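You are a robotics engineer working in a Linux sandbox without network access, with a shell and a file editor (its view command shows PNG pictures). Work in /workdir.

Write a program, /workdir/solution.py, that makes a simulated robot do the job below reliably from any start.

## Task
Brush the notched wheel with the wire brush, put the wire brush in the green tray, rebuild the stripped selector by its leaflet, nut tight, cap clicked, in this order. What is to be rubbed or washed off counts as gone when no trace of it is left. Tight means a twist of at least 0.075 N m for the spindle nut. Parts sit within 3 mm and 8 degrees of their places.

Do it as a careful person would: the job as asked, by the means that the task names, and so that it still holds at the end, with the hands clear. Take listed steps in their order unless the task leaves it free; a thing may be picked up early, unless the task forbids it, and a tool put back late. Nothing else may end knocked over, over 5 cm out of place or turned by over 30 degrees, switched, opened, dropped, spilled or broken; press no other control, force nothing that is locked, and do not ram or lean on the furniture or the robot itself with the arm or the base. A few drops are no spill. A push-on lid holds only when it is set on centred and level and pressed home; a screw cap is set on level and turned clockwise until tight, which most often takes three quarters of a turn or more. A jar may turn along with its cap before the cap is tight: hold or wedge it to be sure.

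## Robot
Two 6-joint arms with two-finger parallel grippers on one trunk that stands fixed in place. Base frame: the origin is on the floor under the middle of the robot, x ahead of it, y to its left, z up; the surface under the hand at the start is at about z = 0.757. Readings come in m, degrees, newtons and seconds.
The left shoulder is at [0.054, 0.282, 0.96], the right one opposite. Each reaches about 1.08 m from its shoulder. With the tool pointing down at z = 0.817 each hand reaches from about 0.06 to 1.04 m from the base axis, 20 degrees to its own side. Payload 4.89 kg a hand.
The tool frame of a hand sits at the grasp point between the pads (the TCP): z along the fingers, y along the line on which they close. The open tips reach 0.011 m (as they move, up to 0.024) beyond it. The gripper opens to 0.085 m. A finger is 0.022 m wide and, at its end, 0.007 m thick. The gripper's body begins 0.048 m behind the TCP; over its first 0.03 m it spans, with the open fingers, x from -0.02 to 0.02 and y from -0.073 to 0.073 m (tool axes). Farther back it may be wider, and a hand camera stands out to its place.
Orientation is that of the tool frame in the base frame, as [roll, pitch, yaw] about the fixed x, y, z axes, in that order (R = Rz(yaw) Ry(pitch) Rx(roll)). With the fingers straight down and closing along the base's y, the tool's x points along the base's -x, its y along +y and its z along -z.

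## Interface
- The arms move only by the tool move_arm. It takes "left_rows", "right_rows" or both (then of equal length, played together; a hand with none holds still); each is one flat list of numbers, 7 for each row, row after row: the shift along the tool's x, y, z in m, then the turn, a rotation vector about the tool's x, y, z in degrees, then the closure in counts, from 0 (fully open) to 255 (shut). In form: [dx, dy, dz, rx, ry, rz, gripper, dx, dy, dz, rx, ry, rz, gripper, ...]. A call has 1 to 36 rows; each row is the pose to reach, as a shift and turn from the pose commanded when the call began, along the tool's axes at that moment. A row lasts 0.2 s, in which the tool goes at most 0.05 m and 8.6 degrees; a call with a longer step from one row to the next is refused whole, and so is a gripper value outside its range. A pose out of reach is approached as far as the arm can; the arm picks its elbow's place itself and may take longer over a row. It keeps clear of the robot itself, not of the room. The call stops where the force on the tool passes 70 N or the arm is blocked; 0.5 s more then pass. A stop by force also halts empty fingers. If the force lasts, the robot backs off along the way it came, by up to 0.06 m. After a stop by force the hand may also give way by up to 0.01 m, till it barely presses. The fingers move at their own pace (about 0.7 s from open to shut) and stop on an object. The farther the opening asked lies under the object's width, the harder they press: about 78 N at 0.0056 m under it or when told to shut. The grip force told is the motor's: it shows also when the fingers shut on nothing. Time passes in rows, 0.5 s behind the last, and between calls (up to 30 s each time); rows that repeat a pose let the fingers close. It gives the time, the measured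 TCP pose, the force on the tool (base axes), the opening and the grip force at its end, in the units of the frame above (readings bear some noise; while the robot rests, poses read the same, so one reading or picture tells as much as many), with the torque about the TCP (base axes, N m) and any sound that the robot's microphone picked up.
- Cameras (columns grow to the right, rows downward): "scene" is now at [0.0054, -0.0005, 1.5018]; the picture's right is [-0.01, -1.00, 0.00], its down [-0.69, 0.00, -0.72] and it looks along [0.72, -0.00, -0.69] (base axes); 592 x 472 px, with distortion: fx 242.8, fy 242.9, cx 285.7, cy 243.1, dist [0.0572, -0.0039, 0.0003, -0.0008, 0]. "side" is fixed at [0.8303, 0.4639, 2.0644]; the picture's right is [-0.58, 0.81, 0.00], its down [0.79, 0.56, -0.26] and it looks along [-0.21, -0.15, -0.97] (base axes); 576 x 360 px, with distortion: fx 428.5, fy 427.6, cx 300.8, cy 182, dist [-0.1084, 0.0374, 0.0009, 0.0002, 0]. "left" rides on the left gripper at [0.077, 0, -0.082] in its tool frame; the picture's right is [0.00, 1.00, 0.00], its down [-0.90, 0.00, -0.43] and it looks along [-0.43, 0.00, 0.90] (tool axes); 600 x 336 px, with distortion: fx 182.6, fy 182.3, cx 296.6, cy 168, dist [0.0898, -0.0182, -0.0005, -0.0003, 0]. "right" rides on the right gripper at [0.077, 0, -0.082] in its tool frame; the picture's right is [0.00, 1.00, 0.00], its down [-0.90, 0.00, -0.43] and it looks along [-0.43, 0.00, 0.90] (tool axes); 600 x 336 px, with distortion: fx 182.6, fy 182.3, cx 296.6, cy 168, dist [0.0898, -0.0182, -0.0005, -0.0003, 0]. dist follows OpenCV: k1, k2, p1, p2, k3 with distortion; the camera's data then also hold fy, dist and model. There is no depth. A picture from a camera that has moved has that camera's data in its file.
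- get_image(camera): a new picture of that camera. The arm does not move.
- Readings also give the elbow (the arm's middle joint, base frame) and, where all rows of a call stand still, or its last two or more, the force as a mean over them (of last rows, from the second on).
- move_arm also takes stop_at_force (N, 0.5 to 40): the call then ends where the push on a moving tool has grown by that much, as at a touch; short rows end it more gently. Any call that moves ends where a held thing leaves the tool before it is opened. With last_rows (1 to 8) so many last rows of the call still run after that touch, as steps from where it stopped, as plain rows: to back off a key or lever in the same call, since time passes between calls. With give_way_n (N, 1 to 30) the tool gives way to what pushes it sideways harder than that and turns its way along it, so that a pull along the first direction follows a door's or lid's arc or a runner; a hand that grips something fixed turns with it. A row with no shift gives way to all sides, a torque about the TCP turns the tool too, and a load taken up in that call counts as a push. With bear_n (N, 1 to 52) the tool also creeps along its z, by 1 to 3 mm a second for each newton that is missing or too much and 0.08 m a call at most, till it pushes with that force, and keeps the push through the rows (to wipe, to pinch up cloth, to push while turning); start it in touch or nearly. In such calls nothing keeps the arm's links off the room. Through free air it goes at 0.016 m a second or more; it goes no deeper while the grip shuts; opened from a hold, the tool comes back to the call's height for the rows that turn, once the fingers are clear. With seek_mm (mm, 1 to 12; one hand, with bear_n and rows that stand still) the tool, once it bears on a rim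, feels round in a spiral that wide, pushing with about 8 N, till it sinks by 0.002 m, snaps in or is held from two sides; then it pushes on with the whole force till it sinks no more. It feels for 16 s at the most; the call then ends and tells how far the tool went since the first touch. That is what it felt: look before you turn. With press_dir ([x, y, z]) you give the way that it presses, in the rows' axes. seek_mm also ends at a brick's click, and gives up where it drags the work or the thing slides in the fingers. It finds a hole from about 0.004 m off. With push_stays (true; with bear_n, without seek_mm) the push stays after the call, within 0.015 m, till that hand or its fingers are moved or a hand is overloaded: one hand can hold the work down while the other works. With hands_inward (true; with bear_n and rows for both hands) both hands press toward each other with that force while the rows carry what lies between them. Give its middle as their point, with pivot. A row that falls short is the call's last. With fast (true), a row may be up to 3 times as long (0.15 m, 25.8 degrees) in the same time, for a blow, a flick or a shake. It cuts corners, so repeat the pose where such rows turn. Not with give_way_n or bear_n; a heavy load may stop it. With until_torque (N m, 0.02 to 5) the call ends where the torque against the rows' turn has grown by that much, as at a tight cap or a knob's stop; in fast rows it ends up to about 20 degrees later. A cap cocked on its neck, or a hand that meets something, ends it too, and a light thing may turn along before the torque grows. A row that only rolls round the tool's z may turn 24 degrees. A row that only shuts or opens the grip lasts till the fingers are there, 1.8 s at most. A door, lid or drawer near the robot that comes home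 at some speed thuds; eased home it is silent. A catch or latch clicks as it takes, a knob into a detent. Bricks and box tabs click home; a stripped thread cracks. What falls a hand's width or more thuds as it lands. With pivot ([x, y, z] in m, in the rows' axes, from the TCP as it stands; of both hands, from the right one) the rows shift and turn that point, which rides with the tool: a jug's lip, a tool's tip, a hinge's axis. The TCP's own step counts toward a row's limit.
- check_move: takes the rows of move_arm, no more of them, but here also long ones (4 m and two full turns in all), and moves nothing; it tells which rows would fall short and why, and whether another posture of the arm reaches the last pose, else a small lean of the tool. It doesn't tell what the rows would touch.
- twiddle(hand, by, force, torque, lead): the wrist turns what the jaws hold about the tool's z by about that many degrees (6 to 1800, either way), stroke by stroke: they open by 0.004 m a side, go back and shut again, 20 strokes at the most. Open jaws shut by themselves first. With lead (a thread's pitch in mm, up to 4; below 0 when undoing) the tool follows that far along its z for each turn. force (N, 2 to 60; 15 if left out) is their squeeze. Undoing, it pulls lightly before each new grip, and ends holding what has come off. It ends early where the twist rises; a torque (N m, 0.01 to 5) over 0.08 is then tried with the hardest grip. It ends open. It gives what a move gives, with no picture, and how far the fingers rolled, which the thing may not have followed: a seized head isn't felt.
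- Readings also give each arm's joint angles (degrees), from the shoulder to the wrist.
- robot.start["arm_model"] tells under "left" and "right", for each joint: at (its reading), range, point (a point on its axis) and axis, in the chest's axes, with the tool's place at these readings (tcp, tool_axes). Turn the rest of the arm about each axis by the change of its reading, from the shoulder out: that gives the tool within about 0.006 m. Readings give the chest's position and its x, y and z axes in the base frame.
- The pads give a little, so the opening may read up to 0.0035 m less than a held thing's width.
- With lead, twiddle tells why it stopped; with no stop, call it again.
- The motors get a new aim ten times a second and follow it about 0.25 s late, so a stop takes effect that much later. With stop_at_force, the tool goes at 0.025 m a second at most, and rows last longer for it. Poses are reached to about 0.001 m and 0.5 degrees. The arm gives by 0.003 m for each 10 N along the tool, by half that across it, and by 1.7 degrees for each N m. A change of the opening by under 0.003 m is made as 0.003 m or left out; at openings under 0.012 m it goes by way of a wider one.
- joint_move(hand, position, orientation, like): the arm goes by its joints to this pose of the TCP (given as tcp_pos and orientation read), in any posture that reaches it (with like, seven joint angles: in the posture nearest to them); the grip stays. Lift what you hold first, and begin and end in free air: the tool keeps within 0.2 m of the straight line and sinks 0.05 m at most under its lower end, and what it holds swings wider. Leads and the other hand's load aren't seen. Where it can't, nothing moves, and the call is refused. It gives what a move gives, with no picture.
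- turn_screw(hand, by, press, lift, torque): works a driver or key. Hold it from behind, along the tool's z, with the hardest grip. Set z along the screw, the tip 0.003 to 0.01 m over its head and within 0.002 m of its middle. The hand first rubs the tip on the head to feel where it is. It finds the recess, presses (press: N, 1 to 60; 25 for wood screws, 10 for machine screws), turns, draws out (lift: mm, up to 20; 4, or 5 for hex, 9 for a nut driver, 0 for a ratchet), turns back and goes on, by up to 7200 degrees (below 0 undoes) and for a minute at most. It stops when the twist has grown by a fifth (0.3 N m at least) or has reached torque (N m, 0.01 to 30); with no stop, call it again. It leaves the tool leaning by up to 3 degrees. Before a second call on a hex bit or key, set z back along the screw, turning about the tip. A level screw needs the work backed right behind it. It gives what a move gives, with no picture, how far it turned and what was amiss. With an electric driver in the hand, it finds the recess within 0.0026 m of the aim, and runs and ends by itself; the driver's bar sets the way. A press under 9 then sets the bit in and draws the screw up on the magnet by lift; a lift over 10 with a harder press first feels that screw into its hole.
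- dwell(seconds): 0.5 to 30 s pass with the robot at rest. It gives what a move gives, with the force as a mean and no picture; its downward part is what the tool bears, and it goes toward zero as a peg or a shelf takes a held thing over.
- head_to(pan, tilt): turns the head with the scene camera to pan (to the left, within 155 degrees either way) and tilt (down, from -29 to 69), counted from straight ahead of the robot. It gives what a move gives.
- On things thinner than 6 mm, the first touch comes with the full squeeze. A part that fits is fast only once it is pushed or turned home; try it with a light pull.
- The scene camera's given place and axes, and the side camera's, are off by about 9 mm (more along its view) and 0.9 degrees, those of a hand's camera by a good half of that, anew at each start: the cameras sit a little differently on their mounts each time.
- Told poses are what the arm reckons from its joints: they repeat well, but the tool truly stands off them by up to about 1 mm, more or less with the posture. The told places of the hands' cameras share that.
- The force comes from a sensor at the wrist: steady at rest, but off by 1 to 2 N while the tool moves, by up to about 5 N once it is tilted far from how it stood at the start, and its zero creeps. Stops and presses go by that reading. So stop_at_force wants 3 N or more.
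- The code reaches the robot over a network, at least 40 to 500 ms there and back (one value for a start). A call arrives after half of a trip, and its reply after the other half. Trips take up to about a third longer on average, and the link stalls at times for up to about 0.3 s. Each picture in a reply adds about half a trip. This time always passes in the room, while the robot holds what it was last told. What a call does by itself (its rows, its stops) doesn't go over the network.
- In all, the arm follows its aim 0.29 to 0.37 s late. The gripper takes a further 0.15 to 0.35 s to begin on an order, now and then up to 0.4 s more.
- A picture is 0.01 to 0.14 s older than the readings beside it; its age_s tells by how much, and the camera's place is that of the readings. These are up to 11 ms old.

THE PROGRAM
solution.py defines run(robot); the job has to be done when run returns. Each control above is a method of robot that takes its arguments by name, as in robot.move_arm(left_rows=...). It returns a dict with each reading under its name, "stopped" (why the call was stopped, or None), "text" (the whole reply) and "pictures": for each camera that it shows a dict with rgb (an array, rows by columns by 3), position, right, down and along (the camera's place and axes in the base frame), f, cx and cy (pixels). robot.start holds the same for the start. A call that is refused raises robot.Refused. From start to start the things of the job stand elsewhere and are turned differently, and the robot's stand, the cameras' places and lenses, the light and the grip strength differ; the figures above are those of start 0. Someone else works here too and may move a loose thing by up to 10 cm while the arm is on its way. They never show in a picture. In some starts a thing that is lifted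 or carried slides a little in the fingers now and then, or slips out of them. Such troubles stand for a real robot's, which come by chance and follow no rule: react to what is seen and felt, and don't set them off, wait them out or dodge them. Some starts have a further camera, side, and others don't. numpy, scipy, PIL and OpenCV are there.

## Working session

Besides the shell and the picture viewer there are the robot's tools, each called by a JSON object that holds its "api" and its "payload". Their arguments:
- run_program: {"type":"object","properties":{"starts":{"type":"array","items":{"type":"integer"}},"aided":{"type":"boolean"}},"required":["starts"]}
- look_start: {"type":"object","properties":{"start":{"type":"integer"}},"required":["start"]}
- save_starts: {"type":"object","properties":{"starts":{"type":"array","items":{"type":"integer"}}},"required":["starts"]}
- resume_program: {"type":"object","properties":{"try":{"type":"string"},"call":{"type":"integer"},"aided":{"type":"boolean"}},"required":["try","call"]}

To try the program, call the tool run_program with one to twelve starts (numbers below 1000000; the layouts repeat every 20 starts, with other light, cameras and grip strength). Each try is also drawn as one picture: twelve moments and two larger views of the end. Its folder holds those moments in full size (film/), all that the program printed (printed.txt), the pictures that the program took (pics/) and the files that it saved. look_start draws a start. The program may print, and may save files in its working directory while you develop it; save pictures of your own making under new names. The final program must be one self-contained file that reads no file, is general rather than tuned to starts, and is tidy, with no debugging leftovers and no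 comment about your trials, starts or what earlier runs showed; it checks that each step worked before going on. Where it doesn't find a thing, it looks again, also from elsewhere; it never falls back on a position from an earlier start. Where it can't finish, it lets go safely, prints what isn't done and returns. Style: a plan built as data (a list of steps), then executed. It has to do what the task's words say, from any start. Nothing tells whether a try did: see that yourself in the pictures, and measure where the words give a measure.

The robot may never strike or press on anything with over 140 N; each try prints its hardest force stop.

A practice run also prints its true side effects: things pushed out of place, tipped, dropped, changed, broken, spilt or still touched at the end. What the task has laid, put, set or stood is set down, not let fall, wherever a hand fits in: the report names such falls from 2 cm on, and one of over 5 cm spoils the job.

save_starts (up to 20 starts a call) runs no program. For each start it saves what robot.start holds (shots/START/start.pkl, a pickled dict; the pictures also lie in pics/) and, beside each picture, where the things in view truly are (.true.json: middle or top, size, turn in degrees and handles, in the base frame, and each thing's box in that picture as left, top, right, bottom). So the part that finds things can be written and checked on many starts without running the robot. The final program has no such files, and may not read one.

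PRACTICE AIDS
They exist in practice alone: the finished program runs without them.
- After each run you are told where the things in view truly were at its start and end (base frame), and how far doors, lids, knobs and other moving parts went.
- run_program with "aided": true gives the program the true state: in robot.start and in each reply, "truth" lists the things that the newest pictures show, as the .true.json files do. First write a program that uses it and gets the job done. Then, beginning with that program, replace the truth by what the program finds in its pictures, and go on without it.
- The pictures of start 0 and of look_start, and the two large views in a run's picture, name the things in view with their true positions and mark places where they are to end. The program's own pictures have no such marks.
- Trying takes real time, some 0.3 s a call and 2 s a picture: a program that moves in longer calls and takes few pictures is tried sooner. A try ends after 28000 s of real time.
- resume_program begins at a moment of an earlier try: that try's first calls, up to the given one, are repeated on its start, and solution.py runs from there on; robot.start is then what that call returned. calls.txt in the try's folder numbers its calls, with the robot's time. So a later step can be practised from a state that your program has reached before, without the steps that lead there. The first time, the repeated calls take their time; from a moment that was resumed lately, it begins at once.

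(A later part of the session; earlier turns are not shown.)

```bash
cd /workdir && cat dev.py && ls runs/031_start14 | head -50 && cat src/40_hand.py
```

```text
import glob,pickle,time,sys,json,os,re
for _f in sorted(glob.glob('/workdir/src/*.py')): exec(compile(open(_f).read(),_f,'exec'))
np.set_printoptions(precision=2,suppress=True,linewidth=170)
def load(f):
    v=View.__new__(View); v.__dict__.update(pickle.load(open(f if f.endswith('.pkl') else f+'.pkl','rb'))); v.rgb=v.rgb.astype(np.float32); v.correct(inv(v.told)@v.pose); return v
def crop(v,P,mm=20,size=300,pts=(),aspect=1.0,gamma=0.8):
    P=np.array(P,float);uv=v.project(P);half=mm*v.focal[0]/((P-v.eye)@v.pose[:3,2]);S=size/2/half
    M=np.array([[-1/S,0,uv[0]+half],[0,-1/S,uv[1]+half*aspect]])
    im=cv2.warpAffine(v.rgb,M,(size,int(size*aspect)),flags=cv2.INTER_CUBIC|cv2.WARP_INVERSE_MAP)
    im=np.ascontiguousarray((255*(im.clip(0,255)/255)**gamma).astype(np.uint8)[...,::-1])
    for Q,col in zip(pts,[(0,0,255),(0,255,0),(255,255,0),(255,0,255)]):
        for u in v.project(np.array(Q,float).reshape(-1,3)):
            x,y=(M[:,2]-u)*S
            if 0<=x<size-1 and 0<=y<im.shape[0]-1: im[int(y):int(y)+2,int(x):int(x)+2]=col
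    return im
def whole(v): return v.rgb[::-1,::-1,::-1].astype(np.uint8)
def grid(ims,n):
    ims=list(ims);h=max(i.shape[0] for i in ims);w=max(i.shape[1] for i in ims)
    ims=[cv2.copyMakeBorder(np.ascontiguousarray(i),0,h-i.shape[0],0,w-i.shape[1],0) for i in ims]
    while len(ims)%n: ims.append(np.zeros_like(ims[0]))
    return np.vstack([np.hstack(ims[i:i+n]) for i in range(0,len(ims),n)])
def label(im,t):
    im=np.ascontiguousarray(im);cv2.putText(im,str(t),(3,13),0,0.45,(0,255,255),1,cv2.LINE_AA);return im
def show(ims,n,f='a'): cv2.imwrite(f'/workdir/v/{f}.png',grid(ims,n))
def truth(s):
    T={}
    for f in glob.glob(f'/workdir/shots/{s%20}/pics/*.true.json'):
        for t in json.load(open(f))['things']:
            if 'centre' in t and 'size' in t:
                n=t['name'].split()[-1];t['c']=np.array(t['centre'])*1000
                if n=='adjuster' and n in T and length(T[n]['c']-t['c'])>10: n='adjuster2'
                T[n]=t
    return T
def rect(v,F,xs,ys,z=0,res=0.2,g=10,gamma=0.8):
    rgb,_=v.colours(level_grid(F,xs,ys,z,res));im=np.ascontiguousarray((255*(rgb/255)**gamma).astype(np.uint8)[::-1,:,::-1])
    if g:
        for x in range(-(-xs[0]//g)*g,xs[1],g):
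            for y in range(-(-ys[0]//g)*g,ys[1],g): cv2.circle(im,(int((x-xs[0])/res),im.shape[0]-1-int((y-ys[0])/res)),1 if x or y else 3,(0,0,255) if x%(5*g) or y%(5*g) else (0,255,255),-1)
    return im
def TB(s):
    h=truth(s)['housing'];return shift(*h['c'][:2],h['foot_top_z'][0]*1000)@turn(Z,h['yaw'])@shift(0,-1.5,0)
def views(s,pat='s*'): return [load(f) for f in sorted(glob.glob(sorted(glob.glob(f'/workdir/runs/*_start{s}'))[-1]+f'/{pat}.pkl')) if 'cal.pkl' not in f]
exec(open('/workdir/x/dbg.py').read()); Hand.look=_look; LOG=print
def near(T,p):
    n=min(T,key=lambda n:length((T[n]['c']-p)[:2])+99*(n in('board','housing')));return n if length((T[n]['c']-p)[:2])<45 else '-'
def short(b): return b.model.name.split()[-1][:4]
def fix(shop):
    if 'board' not in shop.__dict__: shop.board=Body(BOARD,shop.housing.pose,shop.scale)
    return shop
def TT(views):
    o=[]
    for v in views:
        for t in v.truth or []:
            if 'centre' in t and 'size' in t and not any(t['name']==u['name'] and length(np.subtract(t['centre'],u['centre']))<.005 for u in o): t['c']=np.array(t['centre'])*1000;o.append(t)
    return o
PARTS={p.name.split()[-1]:p for p in (*KIT,BRUSH)}
def tpart(t): return PARTS.get(t['name'].split()[-1]) if t['name'] not in('domed hub cap','roller lever','selector wheel') else None
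def PV(R,a,b): return [load(x) for x in sorted(glob.glob('/workdir/runs/%s/p*.pkl'%R)) if a<int(x[-8:-4])<=b]
def CK(R,i): return UNDUMP(glob.glob('/workdir/runs/%s/c_%d_*.p'%(R,i))[0])
c_10_616_1249.9.p
c_11_680_1341.5.p
c_1_55_94.1.p
c_2_265_509.5.p
c_3_353_720.4.p
c_4_361_738.6.p
c_5_389_783.9.p
c_6_461_886.5.p
c_7_506_953.1.p
c_8_550_1021.2.p
c_9_598_1225.5.p
calls.txt
d0314.p
d0351.p
film
film.png
final.p
h0315.p
h0375.p
h0444.p
h0491.p
h0537.p
h0579.p
l0106.p
l0403.p
log.txt
p0005.pkl
p0007.pkl
p0009.pkl
p0011.pkl
p0013.pkl
p0016.pkl
p0018.pkl
p0020.pkl
p0022.pkl
p0024.pkl
p0026.pkl
p0028.pkl
p0030.pkl
p0032.pkl
p0034.pkl
p0036.pkl
p0038.pkl
p0040.pkl
p0044.pkl
p0046.pkl
p0048.pkl
p0050.pkl
p0052.pkl
p0054.pkl
# ---------------------------------------------------------------- hands

UPPER_ARM, FOREARM, WRIST_OFFSET, WRIST_LINK, TOOL_LENGTH = 425, 392, 133, 100, 242


class Trouble(Exception):
    """A step did not work out."""


def pointing(place, yaw=0.0, lean=0.0):
    """A tool pose with the fingers down; lean swings them away from the hand's camera."""
    return shift(*place) @ turn(Z, yaw) @ turn(Y, -lean) @ DOWN


def camera_at(place, yaw=0.0, lean=0.0):
    """The tool pose that brings the hand's camera to this place."""
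    return pointing(place, yaw, lean) @ shift(*-MOUNT[:3, 3])


def share_in_sight(pose, points):
    """The share of the points that a hand camera shows, beside the fingers, from this tool pose."""
    x, y, z = apply(inv(pose @ MOUNT), points).T
    return np.mean((np.abs(x) < 1.3 * z) & (np.abs(y + 0.3 * z) < 0.55 * z))


def swing_and_twist(pose):
    """Split a tool orientation into a lean (rotation vector) and a yaw of the upright tool."""
    axis = np.cross(-Z, pose[:3, 2])
    swing = unit(axis) * angle(-Z, pose[:3, 2])
    return swing, heading((turn(-swing) @ pose @ DOWN)[:3, 0])


def box_points(xs, ys, zs, step):
    points = corners(*[np.linspace(a, b, int((b - a) / step) + 2) for a, b in (xs, ys, zs)])
    return points[((points == points[0]) | (points == points[-1])).any(1)]


def tube_points(start, end, radius):
    across = np.linalg.svd([end - start])[2][1:]
    return (np.linspace(start, end, 6)[:, None] + disc(radius, sides=10) @ across).reshape(-1, 3)


@cache
def finger_points(gap):
    half, tip = gap / 2, tip_reach(gap)
    finger = np.r_[box_points((-11, 11), (half, half + 7.3), (tip - 24, tip), 3.0),
                   box_points((-7, 7), (half + 10, half + 13.5), (tip - 40, tip - 6), 4.0)]
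    return np.r_[finger, finger * [1, -1, 1]]


@cache
def palm_points(gap):
    half, tip = gap / 2, tip_reach(gap)
    return np.r_[box_points((-20, 20), (-half - 35, half + 35), (-78, tip - 40), 12.0),
                 box_points((40, 100), (-24, 24), (-115, -70), 12.0)]


class Hand:
    """One arm. load is the thing that it holds, as a body in the tool's frame."""

    def __init__(self, robot, name):
        self.robot, self.name = robot, name
        self.fix = np.eye(4)
        self.opening, self.load, self.heard_snap = FULL_GAP, None, False
        self.read(robot.start)
        self.aim = self.pose
        self.base = (np.array(robot.start["arm_model"][name]["point"][0]) + robot.start["chest position"]) * 1000
        self.side = np.sign(self.base[1])

    def read(self, reply):
        self.reply = reply
        self.pose = shift(*np.array(reply[self.name + "_tcp_pos"]) * 1000)
        self.pose[:3, :3] = Rotation.from_euler("xyz", reply[self.name + "_orientation"], degrees=True).as_matrix()
        self.gap = reply[self.name + "_finger_gap"] * 1000
        self.squeeze = reply[self.name + "_finger_force"]
        self.force = np.array(reply[self.name + "_wrist_force"], float)
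        self.torque = np.array(reply[self.name + "_torque"], float)
        self.heard_snap |= "snap" in (reply.get("heard") or "")
        return reply

    def bearing(self, wrist):
        """The heading of the arm's plane when its wrist is at this place."""
        out = (wrist - self.base)[:2]
        return heading(out) + self.side * np.degrees(np.arcsin(min(1, WRIST_OFFSET / length(out))))

    def yaw(self, pose):
        """The tool's yaw, counted through the middle of the wrist's range."""
        middle = self.bearing(apply(pose, -TOOL_LENGTH * Z))
        return middle + wrap(swing_and_twist(pose)[1] - middle)

    def joints(self, pose):
        """The places of the joints from the wrist to the elbow, or None if the pose is out of reach."""
        wrist = apply(pose, -TOOL_LENGTH * Z)
        ahead, normal = turn(Z, self.bearing(wrist))[:3, :2].T
        link = unit(np.cross(pose[:3, 2], normal))
        knuckle = wrist - WRIST_LINK * link
        end = knuckle + self.side * WRIST_OFFSET * normal
        span = length(end - self.base)
        near_trunk = length(knuckle[:2]) < 260 or (end - self.base) @ ahead < 150
        if span > UPPER_ARM + FOREARM - 7 or near_trunk or angle(link, -pose[:3, 0]) > 168 or abs(pose[:3, 2] @ normal) > 0.9:
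            return None
        along = (span ** 2 + UPPER_ARM ** 2 - FOREARM ** 2) / (2 * span)
        line = (end - self.base) / span
        return wrist, knuckle, end, self.base + along * line + np.sqrt(UPPER_ARM ** 2 - along ** 2) * np.cross(line, normal)

    def reaches(self, *poses):
        return all(self.joints(pose) is not None for pose in poses)

    def within_reach(self, pose):
        """The pose, shifted toward the middle of the arm's range as far as needed."""
        way = (self.base + [480, 0, 0] - pose[:3, 3]) * [1, 1, 0]
        shifted = (shift(*way * share) @ pose for share in np.linspace(0, 1, 50))
        return next((other for other in shifted if self.reaches(other)), pose)

    def clearance(self, pose, gap, relief, margin):
        """The least height of hand and arm over the relief; the fingers keep margin to the sides, the rest more."""
        joints = self.joints(pose)
        if joints is None:
            return -np.inf
        wrist, knuckle, end, elbow = joints
        arm = np.r_[tube_points(apply(pose, -78 * Z), wrist, 45), tube_points(wrist, knuckle, 55),
                    tube_points(1.4 * knuckle - 0.4 * end, 1.4 * end - 0.4 * knuckle, 50), tube_points(end, (end + elbow) / 2, 50)]
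        return -max(relief.lift(apply(pose, finger_points(round(gap))), margin),
                    relief.lift(apply(pose, palm_points(round(gap))), margin + 4) + 2, relief.lift(arm, 20) + 15)

    def is_clear(self, pose, relief, gap):
        """Whether hand, arm and load have room to spare at this pose."""
        if self.load and relief.lift(apply(pose, self.load.feelers), 12) > -8:
            return False
        return self.clearance(pose, gap, relief, 12) > 8

    def strain(self, pose):
        """A cost for the tool's lean, the wrist's turn and the arm's stretch."""
        wrist = apply(pose, -TOOL_LENGTH * Z)
        return angle(pose[:3, 2], -Z) / 4 + abs(self.yaw(pose) - self.bearing(wrist)) / 15 + length(wrist - self.base) / 40

    @property
    def held(self):
        return self.load.at(self.pose @ self.load.pose)

    def holding(self, pose):
        """The tool pose that brings the load to this pose."""
        return pose @ inv(self.load.pose)

    def path(self, start, goal, step, spin):
        (swing_a, _), (swing_b, _) = swing_and_twist(start), swing_and_twist(goal)
        yaw_a, yaw_b = self.yaw(start), self.yaw(goal)
        turning = np.hypot(length(swing_b - swing_a), yaw_b - yaw_a)
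        count = int(max(length(goal[:3, 3] - start[:3, 3]) / step, turning / spin)) + 1
        return [shift(*start[:3, 3] * (1 - t) + goal[:3, 3] * t) @ turn(swing_a * (1 - t) + swing_b * t)
                @ turn(Z, yaw_a * (1 - t) + yaw_b * t) @ DOWN for t in np.arange(1, count + 1) / count]

    def play(self, poses, **options):
        """Send tool poses as rows; the reply's "stopped" tells whether they were cut short."""
        for first in range(0, len(poses), 36):
            batch = poses[first:first + 36]
            counts = float(np.clip(255 * (1 - self.opening / FULL_GAP), 0, 255))
            steps = [inv(self.aim) @ pose for pose in batch]
            rows = [float(v) for s in steps for v in (*s[:3, 3] / 1000, *rotvec(s), counts)]
            reply = self.read(self.robot.move_arm(**{self.name + "_rows": rows}, **options))
            miss = inv(batch[-1]) @ self.pose
            steady = not reply["stopped"] and length(miss[:3, 3]) < 1.5 and length(steps[-1][:3, 3]) < 80
            self.aim = batch[-1] @ nudge(0.35 * np.r_[miss[:3, 3], rotvec(miss)]) if steady else self.pose
            if reply["stopped"]:
                break
        return reply

    def move(self, *goals, step=40.0, spin=7.0, opening=None, **options):
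        if opening is not None:
            self.opening = opening
        poses = []
        for start, goal in zip((self.aim, *goals), goals):
            poses += self.path(start, goal, step, spin)
        while poses:
            turned = [length(rotvec(inv(self.aim) @ pose)) > 160 for pose in poses[:36]]
            count = turned.index(True) if any(turned) else 36
            reply = self.play(poses[:count], **options)
            poses = [] if reply["stopped"] else poses[count:]
        return reply

    def go(self, *goals, **options):
        """Move through free air, and make sure that the hand got there with its load."""
        for way in (goals, goals[-1:]):
            stopped = self.move(*way, **options)["stopped"]
            self.check_load()
            miss = length((self.pose - goals[-1])[:3, 3])
            if stopped or miss < 3:
                break
        if stopped or miss > 6:
            raise Trouble(f"the {self.name} hand was held up")

    def touch(self, goal, force=4, step=1.0):
        """Creep toward the goal; tells whether something was touched on the way."""
        stopped = self.move(goal, step=step, spin=1.0, stop_at_force=force)["stopped"]
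        self.check_load()
        return bool(stopped)

    def feel_round(self, width):
        """Bear down lightly and feel round for a hole."""
        self.play([self.aim] * 3, bear_n=8, seek_mm=width, press_dir=(-Z @ self.aim[:3, :3]).tolist())
        self.check_load()

    def press_until_snap(self, limit):
        """Push down harder and harder, giving way to the sides, and ease off again."""
        slack, way = self.force, np.zeros(3)
        while not self.heard_snap and self.force[2] - slack[2] < limit and way[2] > -36:
            step = np.r_[0.15 * (self.force - slack)[:2], -2]
            self.play([shift(*step) @ self.aim])
            way += step
        self.move(shift(*-way) @ self.aim, step=6)

    @property
    def lost_load(self):
        return bool(self.load) and (self.gap < 3 or "left the tool" in (self.reply["stopped"] or ""))

    def check_load(self):
        if self.lost_load:
            raise Trouble(f"the {self.load.model.name} slipped from the fingers")

    def grip(self, opening):
        self.opening = opening
        return self.play([self.aim])

    def twiddle(self, **options):
        reply = self.read(self.robot.twiddle(hand=self.name, **options))
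        self.aim, self.opening = self.pose, self.gap
        return reply

    def look(self):
        picture = self.robot.get_image(camera=self.name)["pictures"][self.name]
        return View(picture, self)
```

```bash
cd /workdir && cat src/50_shop.py src/27_kinds.py
```

```text
# ---------------------------------------------------------------- moving about the bench

BENCH_GUESS = 757.0
# Heights over the bench that are kept free, for things that may have come to lie or stand there unnoticed.
OVER_LYING, OVER_STANDING, OVER_SELECTOR = 30.0, 75.0, 100.0
PARTS_AREA = (-390, 400), (-250, 130)
NEAR_AREA = (-170, 170), (-170, 170)
WIDE_AREA = (-400, 600), (-300, 320)
# Camera places (in the frame of the board), with the tool's yaw and lean.
HIGH_VIEWS = ([((-250, y, 440), 0, 0) for y in (-230, -140, -50, 40)]
              + [((x, y, 430), 0, 0) for x, y in zip(range(-140, 600, 100), itertools.cycle((-60, -190)))])
LOW_VIEWS = ([((x, -195, 175), 0, 0) for x in range(-275, 400, 110)]
             + [((x, y, 260), 0, 0) for x, y in ((520, -150), (480, 0))]
             + [((x, 110, 260), 0, 20) for x in range(420, 100, -90)]
             + [((x, -40, 215), 0, 0) for x in range(330, -300, -120)])
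NEAR_VIEWS = [((x, y, 200), 0, 0) for x, y in ((-100, -140), (0, -140), (100, -140), (100, 0), (0, 0), (-100, 0))]
GRAIN_VIEWS = [((0, 0, 150), 0, -22), ((0, -90, 160), 0, 35), ((-60, 0, 145), -85, 15), ((0, -20, 250), 0, 0),
               ((60, 0, 145), 85, 15), ((0, 20, 150), 60, -22)]
# Camera offsets from a thing, as shares of the camera's height over it, with the tool's lean.
CLOSE_VIEWS = [((-0.45, 0.75), 20), ((-1.0, 0), 25), ((-0.45, -0.75), 20), ((-0.1, 0), 0)]


class Workshop:
    """The two hands and what is known of the bench.

    loose: the bodies that lie about; fitted: those on the housing.
    """

    def __init__(self, robot):
        self.robot = robot
        self.left, self.right = self.hands = Hand(robot, "left"), Hand(robot, "right")
        self.bench, self.scale = BENCH_GUESS, 0.96
        self.board = self.housing = self.tray = None
        self.clutter = np.zeros((0, 3))
        self.loose, self.fitted = [], []

    @property
    def selector(self):
        return [self.housing, *self.fitted]

    def mounted(self, part):
        return next(body for body in self.fitted if body.model is part)

    def move_selector(self, pose):
        change = pose @ inv(self.housing.pose)
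        self.housing, *self.fitted = (Body(body.model, change @ body.pose, self.scale) for body in self.selector)

    @property
    def front(self):
        """A frame on the bench in front of the board, midway between the arms, with x to the back."""
        line = self.board.world([(x, -235, 0) for x in range(-300, 301, 10)])
        x, y, _ = line[np.abs(line[:, 1]).argmin()]
        return shift(x, y, self.bench) @ turn(Z, heading(self.board.pose[:3, 1]))

    def bodies(self, without=None):
        fixed = [self.board, *self.selector] if self.housing else []
        return [body for body in (*fixed, self.tray, *self.loose) if body is not None and body is not without]

    def relief(self, without=None, floor=0.0):
        return Relief(self.bench + floor, self.bodies(without), self.clutter)

    def ground(self):
        return Relief(self.bench, [body for body in (self.board, *self.selector, self.tray) if body])

    def overlaps(self, body, without=None):
        """Whether a body takes up the room of one that is known to lie there."""
        points = body.world(0.8 * body.model.feelers + 0.2 * body.model.mass_centre)
        return any(length(body.middle - other.middle) < 6 or other.model.contains(other.local(points)).mean() > 0.2
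                   for other in self.loose if other is not without)

    def nearer_hand(self, point):
        """The hand to look at this point with: an empty one, and the nearer of two."""
        return min(self.hands, key=lambda hand: (bool(hand.load), length(hand.base - point)))

    def other(self, hand):
        return self.right if hand is self.left else self.left

    def park(self, hand):
        rest = pointing((470, 520 * hand.side, self.bench + 390))
        if length((hand.aim - rest)[:3, 3]) > 20 and not hand.load:
            self.travel(hand, rest, alone=False)

    def travel(self, hand, goal, opening=None, floor=OVER_LYING, alone=True):
        """Bring a hand to a pose in free air, over whatever is in the way; the other hand makes room."""
        if alone:
            self.park(self.other(hand))
        relief = self.relief(floor=floor if length((goal - hand.aim)[:2, 3]) < 160 else max(floor, OVER_STANDING))
        gaps = {hand.gap, hand.gap if opening is None else opening}

        def is_clear(pose):
            return all(hand.is_clear(hand.within_reach(pose), relief, gap) for gap in gaps)

        start, end = hand.aim, goal
        level = min(start[2, 3], end[2, 3])
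        while level < self.bench + 420 and not all(map(is_clear, [start] + hand.path(start, end, 20, 7))):
            level += 25
            start, end = (hand.within_reach(raised(pose, max(0, level - pose[2, 3]))) for pose in (hand.aim, goal))
        if start[2, 3] > hand.aim[2, 3]:
            hand.go(start)
        hand.go(end, goal, opening=opening)

    def look_from(self, hand, pose, floor):
        self.travel(hand, pose, None if hand.load else FULL_GAP, floor)
        view = hand.look()
        if hand.load:
            view.free = uncovered(view, hand.held.hulls)
        return view

    def viewpoint(self, hand, place, yaw, lean, relief):
        """The tool pose with the camera as near to this place as reach and room allow."""
        for rise in range(0, 300, 10):
            pose = hand.within_reach(camera_at(place + rise * Z, yaw, lean))
            if hand.is_clear(raised(pose, -1), relief, hand.gap if hand.load else FULL_GAP):
                break
        return pose

    def sweep(self, frame, stations, hand=None, floor=OVER_STANDING):
        """Pictures from stations in a frame whose y points to the back, each by the nearer hand."""
        relief = self.relief(floor=floor + 2)
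        stations = [(apply(frame, place), yaw + heading(frame[:3, 1]), lean) for place, yaw, lean in stations]
        return [self.look_from(h, self.viewpoint(h, *station, relief), floor)
                for h in sorted(self.hands, key=lambda h: abs(h.aim[1, 3]))
                for station in stations if h is (hand or self.nearer_hand(station[0]))]

    def inspect(self, points, hand=None, floor=OVER_LYING, facing=None):
        """Close pictures of these points from several sides."""
        middle = points.mean(0)
        hand = hand or self.nearer_hand(middle)
        relief, ground = self.relief(floor=floor + 2), self.relief()
        height = 75 + min(length(points - middle).max(), 120)
        facing = hand.bearing(middle) if facing is None else facing

        def station(yaw, offset, lean):
            place = apply(shift(*middle) @ turn(Z, yaw), np.r_[offset, 1] * height)
            pose = self.viewpoint(hand, place, yaw, lean, relief)
            if share_in_sight(pose, points) == 1:
                return pose
            return max(pose, self.viewpoint(hand, place, yaw, lean + 20, relief), key=lambda p: share_in_sight(p, points))

        def cost(yaw, poses):
            eyes = [apply(pose, MOUNT[:3, 3]) for pose in poses]
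            hidden = sum(ground.lift(np.linspace(eye, middle, 60)[:45]) > 0 for eye in eyes)
            missed = sum(1 - share_in_sight(pose, points) for pose in poses)
            spread = sum(angle(a - middle, b - middle) for a, b in itertools.combinations(eyes, 2))
            return length(eyes - middle).sum() + 150 * hidden + 500 * missed - spread + 0.4 * abs(yaw - facing)

        rounds = [(yaw, [station(yaw, *view) for view in CLOSE_VIEWS]) for yaw in hand.bearing(middle) + np.arange(-135, 136, 45)]
        return [self.look_from(hand, pose, floor) for pose in min(rounds, key=lambda entry: cost(*entry))[1]]

def turns(axis, degrees):
    return [turn(axis, d) for d in degrees]


def combined(*choices):
    return [np.linalg.multi_dot([np.eye(4), *poses]) for poses in itertools.product(*choices)]


def is_brass(tint):
    return tint[..., 1] > 0.55


def is_steel(tint):
    return tint[..., 1] < 0.22


def is_black(tint):
    return (tint[..., 1] < 0.15) & (tint[..., 0] < 0.1)


def is_wood(tint):
    return (tint[..., 0] > 0.05) & (tint[..., 1] > 0.17) & (np.abs(tint[..., 2]) < 0.12)


def is_blue(tint):
    return tint[..., 1] < -0.3


def is_green(tint):
    return tint[..., 2] > 0.22


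UPRIGHT = [np.eye(4)]
TILTS = UPRIGHT + [turn(turn(Z, a)[:3, 0], tilt) for tilt in (8, 16, 24) for a in range(0, 360, 30 if tilt > 8 else 60)]
ROLLS = turns(Y, (0, 90, 180, 270))
SHUFFLES = [shift(x, y) for x, y in disc(2, sides=4)]
ALONG_LEVER = [turn(Z, -7)]


def spins(step, span=360):
    return turns(Z, range(0, span, step))


def either_way_up(height):
    return [np.eye(4), shift(0, 0, height) @ turn(X, 180)]


class Grip:
    """A way to hold a part: the fingers close over width on a point, with their tips depth beyond it.

    yaw and roll turn the line on which they close, and lean swings the tool about that line;
    ahead shifts the pads toward the hand's camera. A rough grip may be eased to keep off the ground.
    """

    def __init__(self, point, yaw, width, lean=0.0, depth=3.5, ahead=0.0, cost=0.0, roll=0.0, rough=False):
        self.point, self.width, self.depth, self.ahead, self.cost, self.rough = point, width, depth, ahead, cost, rough
        self.attitude = turn(Z, yaw) @ turn(X, roll) @ turn(Y, -lean) @ DOWN

    def tool(self, body):
        reach = self.depth * body.scale - tip_reach(self.width * body.scale)
        return body.frame(*self.point) @ self.attitude @ shift(self.ahead, 0, reach)

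    def eased(self, body):
        """Tool poses for this grip, with their costs: as it is, shallower, and closing level."""
        tool, point = self.tool(body), body.world(self.point)
        yield self.cost, tool
        if self.rough:
            yield self.cost + 10, raised(tool, 2)
            slope = 90 - angle(tool[:3, 1], Z)
            if 2 < abs(slope) < 21:
                level = shift(*point) @ turn(unit(np.cross(Z, tool[:3, 1])), slope) @ shift(*-point) @ tool
                yield self.cost + abs(slope), level
                yield self.cost + abs(slope) + 10, raised(level, 2)


def all_round(point, yaw, width, cost=0.0):
    """The rough grips from every side that close on one point."""
    return [Grip(point, yaw + half_turn, width, lean, 3.0, ahead, cost + abs(ahead) / 2, rough=True)
            for half_turn in (0, 180) for lean in range(0, 360, 10) for ahead in (0, -7.5, 7.5)]


class Part(Model):
    """A loose part.

    colour: a test that its pixels pass; head: the middle of its most compact feature;
    lies: the orientations in which it is looked for; twins: the motions that leave it unchanged;
    rests: how it is to be set down, then the ways between; carries: grips with which to move it there;
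    passes: pairs of grips for handing it over; near_misses: the motions after which it looks much the same.
    """

    def __init__(self, name, prisms, colour, head, lies, carries, twins=UPRIGHT, rests=UPRIGHT, passes=(),
                 near_misses=SHUFFLES, **sampling):
        super().__init__(prisms, **sampling)
        self.name, self.colour, self.head, self.lies = name, colour, np.array(head), np.array(lies)
        self.carries, self.twins, self.rests, self.passes, self.near_misses = carries, twins, rests, passes, near_misses


KEY_HOLE = keyed(6.4, 4.3)
ON_END_OR_SIDE = UPRIGHT + combined(spins(15, 180), [FRONT])

HOUSING = Part(
    "housing",
    [Prism(slab(-61.3, 61.3, -41, 44.2, 1.5), 0, 20.2, 1),
     Prism([(-27, -21), (28, -21), (33.2, -12), (36, 0), (34.4, 13), (28.2, 25), (15, 35.4), (0, 38.1), (-46, 34.3),
            (-55, 30), (-58, 21)], 55.5, 62.5, 1, [disc(6.6)]),
     Prism(disc(3.5, *POST), 58, 90, 1),
     Prism(slab(1.6, 39, 55.2, 78, 2), 45.5, 62, 1.5, [disc(3.1, *socket[1:]) for socket in SOCKETS], SIDE),
     Prism([(59.3, 38), (57.5, 46), (55, 48), (31, 62), (-31, 62), (-55, 48), (-57.5, 46), (-59.3, 38), (-55, 32.4),
            (-31, 22), (31, 22), (55, 32.4)], 16, 22.7, 1, [slab(-35.5, 35.5, 24, 53.3, 3)], FRONT),
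     Prism(slab(-14.2, 14.2, -31, -21), 10, 23.8, 0.3),
     Prism(np.r_[disc(35)[:17], [(-35, -15), (35, -15)]], 22, 56, edges=False),
     Prism(slab(-58, 58, -15, -10), 10, 48, edges=False)],
    is_steel, (0, 0, 50), turns(Z, range(-150, -29, 2)), [], spacing=2.0, cell=0.6)
BRUSH = Part(
    "wire brush",
    [Prism([(-123, 0.5), (-90, 4), (-60, 11), (-30, 18), (0, 19), (30, 18), (123, 18), (123, 30), (30, 28), (0, 27.5),
            (-30, 27), (-60, 24.5), (-90, 19), (-123, 12)], -8, 8, 2, pose=FRONT), Prism(slab(32, 113, -7.5, 7.5), 0, 22)],
    is_steel, (0, 0, 23), turns(X, (0, 90, -90)),
    [Grip((x, 0, 22), yaw, 18, lean, 9, cost=abs(x) / 4)
     for x in range(-40, 101, 20) for yaw in (0, 180) for lean in range(-45, 46, 15)],
    passes=[(Grip((-15, 0, 23), giving, 9, depth=6, roll=roll, rough=True), Grip((60, 0, 22), taking, 18, depth=9))
            for giving in (0, 180) for roll in (90, -90) for taking in (0, 180)],
    spacing=3.0, cell=0.6)
WHEEL = Part(
    "notched wheel",
    [Prism(toothed_rim(), 0, 10, 0.3, [KEY_HOLE]), Prism(disc(11), 5, 18, 0.7, [KEY_HOLE]),
     Prism(slab(9.3, 23.6, -29.7, -22), 5, 17, 0.5)],
    is_steel, (0, 0, 15), combined(TILTS + ROLLS[2:3], spins(12)),
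    [Grip((0, 0, 15), yaw, 22) for yaw in (-20, -55, -90, 160, 125, 90)],
    passes=[(Grip((0, 0, 5), yaw, 77, 30, roll=180), Grip((0, 0, 16), yaw, 22, 30, 3, -6)) for yaw in (-20, 160)],
    near_misses=turns(Z, NOTCHES), spacing=1.5, cell=0.4)
ARM = Part(
    "shift arm",
    [Prism(slab(-11, 11, -11, 11, 3.5), 0, 12, 0.9, [KEY_HOLE]), Prism(link((0, -14), PIN, 6), 0.1, 9, 0.6),
     Prism(disc(3, *PIN), 5, 19, 0.8)],
    is_steel, (0, 0, 8), combined(spins(5), turns(X, range(-30, 31, 10)), ROLLS + turns(Y, (-22, 22))),
    all_round((0, -35, 4.5), 90, 12) + all_round((0, 0, 6), 90, 22) + all_round((0, -21.6, 5), 0, 65.2, 10),
    rests=turns(Y, (0, 90, -90)), near_misses=SHUFFLES + turns(Y, (-12, 12)))
SPINDLE = Part(
    "spindle",
    [Prism(keyed(5.9, 4.1), 0, 16, 0.5), Prism(disc(6), 15, 40, 0.4), Prism(keyed(5.9, 4.1), 39, 57.4, 0.5),
     Prism(disc(3.9), 56, 65.5, 1)],
    is_steel, (0, 0, 58), spins(15, 180) + combined(spins(5), [LYING], spins(90, 180)),
    [grip for yaw in range(0, 180, 36) for grip in all_round((0, 0, 28), yaw, 12)],
    twins=spins(180), near_misses=turns(Z, (-45, 45, 90)) + [shift(0, 0, -2), shift(0, 0, 2)])
LEVER = Part(
    "detent lever",
    [Prism(disc(7), 0, 9, 0.8, [disc(3.6)]), Prism(link((1.2, -9), ROLLER, 4.2), 0.3, 4.3, 1),
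     Prism(disc(4.5, *ROLLER), -9, 2, 0.5)],
    is_steel, (0, 0, 5), combined(spins(8), turns(X, range(-36, 37, 9)), turns(Y, range(0, 360, 30)), ALONG_LEVER),
    all_round((0, 0, 4.5), 97, 14) + all_round((1.45, -11.75, 3), 7, 37.5, 10) + all_round((*ROLLER, 1.5), 97, 9, 15),
    rests=combined(turns(X, (-18, -4)) + turns(Y, (90, -90)), ALONG_LEVER), near_misses=SHUFFLES + turns(Y, (-15, 15)))
ADJUSTER = Part(
    "cable adjuster",
    [Prism(disc(6.35, sides=6), 0, 14, 0.3, pose=LYING @ turn(Z, 90)), Prism(disc(2.85), -14, 2, 1.5, pose=LYING)],
    is_brass, (6, 0, 0), spins(10) + combined(spins(20, 60), [LYING]),
    all_round((7, 0, 0), 0, 12.7),
    twins=turns(X, range(0, 360, 60)))
SHOE = Part(
    "brass shoe", [Prism(slab(-9, 9, -6, 6, 1.9), 0, 10, 0.2, [disc(3.1)])],
    is_brass, (0, 0, 5), combined(spins(10, 180), [np.eye(4), FRONT, LYING]),
    all_round((0, 0, 5), 0, 12) + all_round((0, 0, 5), 90, 18) + all_round((4, 0, 5), 0, 12),
    twins=combined(spins(180), either_way_up(10)))
NUT = Part(
    "spindle nut", [Prism(disc(7.45, sides=6), 0, 9, 0.5, [disc(4.2)])],
    is_steel, (0, 0, 5), spins(12, 60) + ON_END_OR_SIDE[1:],
    all_round((0, 0, 4.5), 0, 12.9) + all_round((0, 0, 4.5), 90, 14.9, 10),
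    twins=combined(spins(60), either_way_up(9)))
CAP = Part(
    "pivot cap", [Prism(disc(6.95), 0, 10, 1.4)],
    is_black, (0, 0, 5), ON_END_OR_SIDE, all_round((0, 0, 5), 0, 13.9), twins=spins(15), rests=UPRIGHT + [LYING])
SPRING = Part(
    "lever spring", [Prism(disc(6.4), 0.2, 12.8, 1, [disc(5.4)])],
    is_black, (0, 0, 7), ON_END_OR_SIDE, all_round((0, 0, 6.5), 0, 12.8), twins=combined(spins(15), either_way_up(13)))
KIT = WHEEL, ARM, SPINDLE, LEVER, ADJUSTER, ADJUSTER, SHOE, NUT, CAP, SPRING
```

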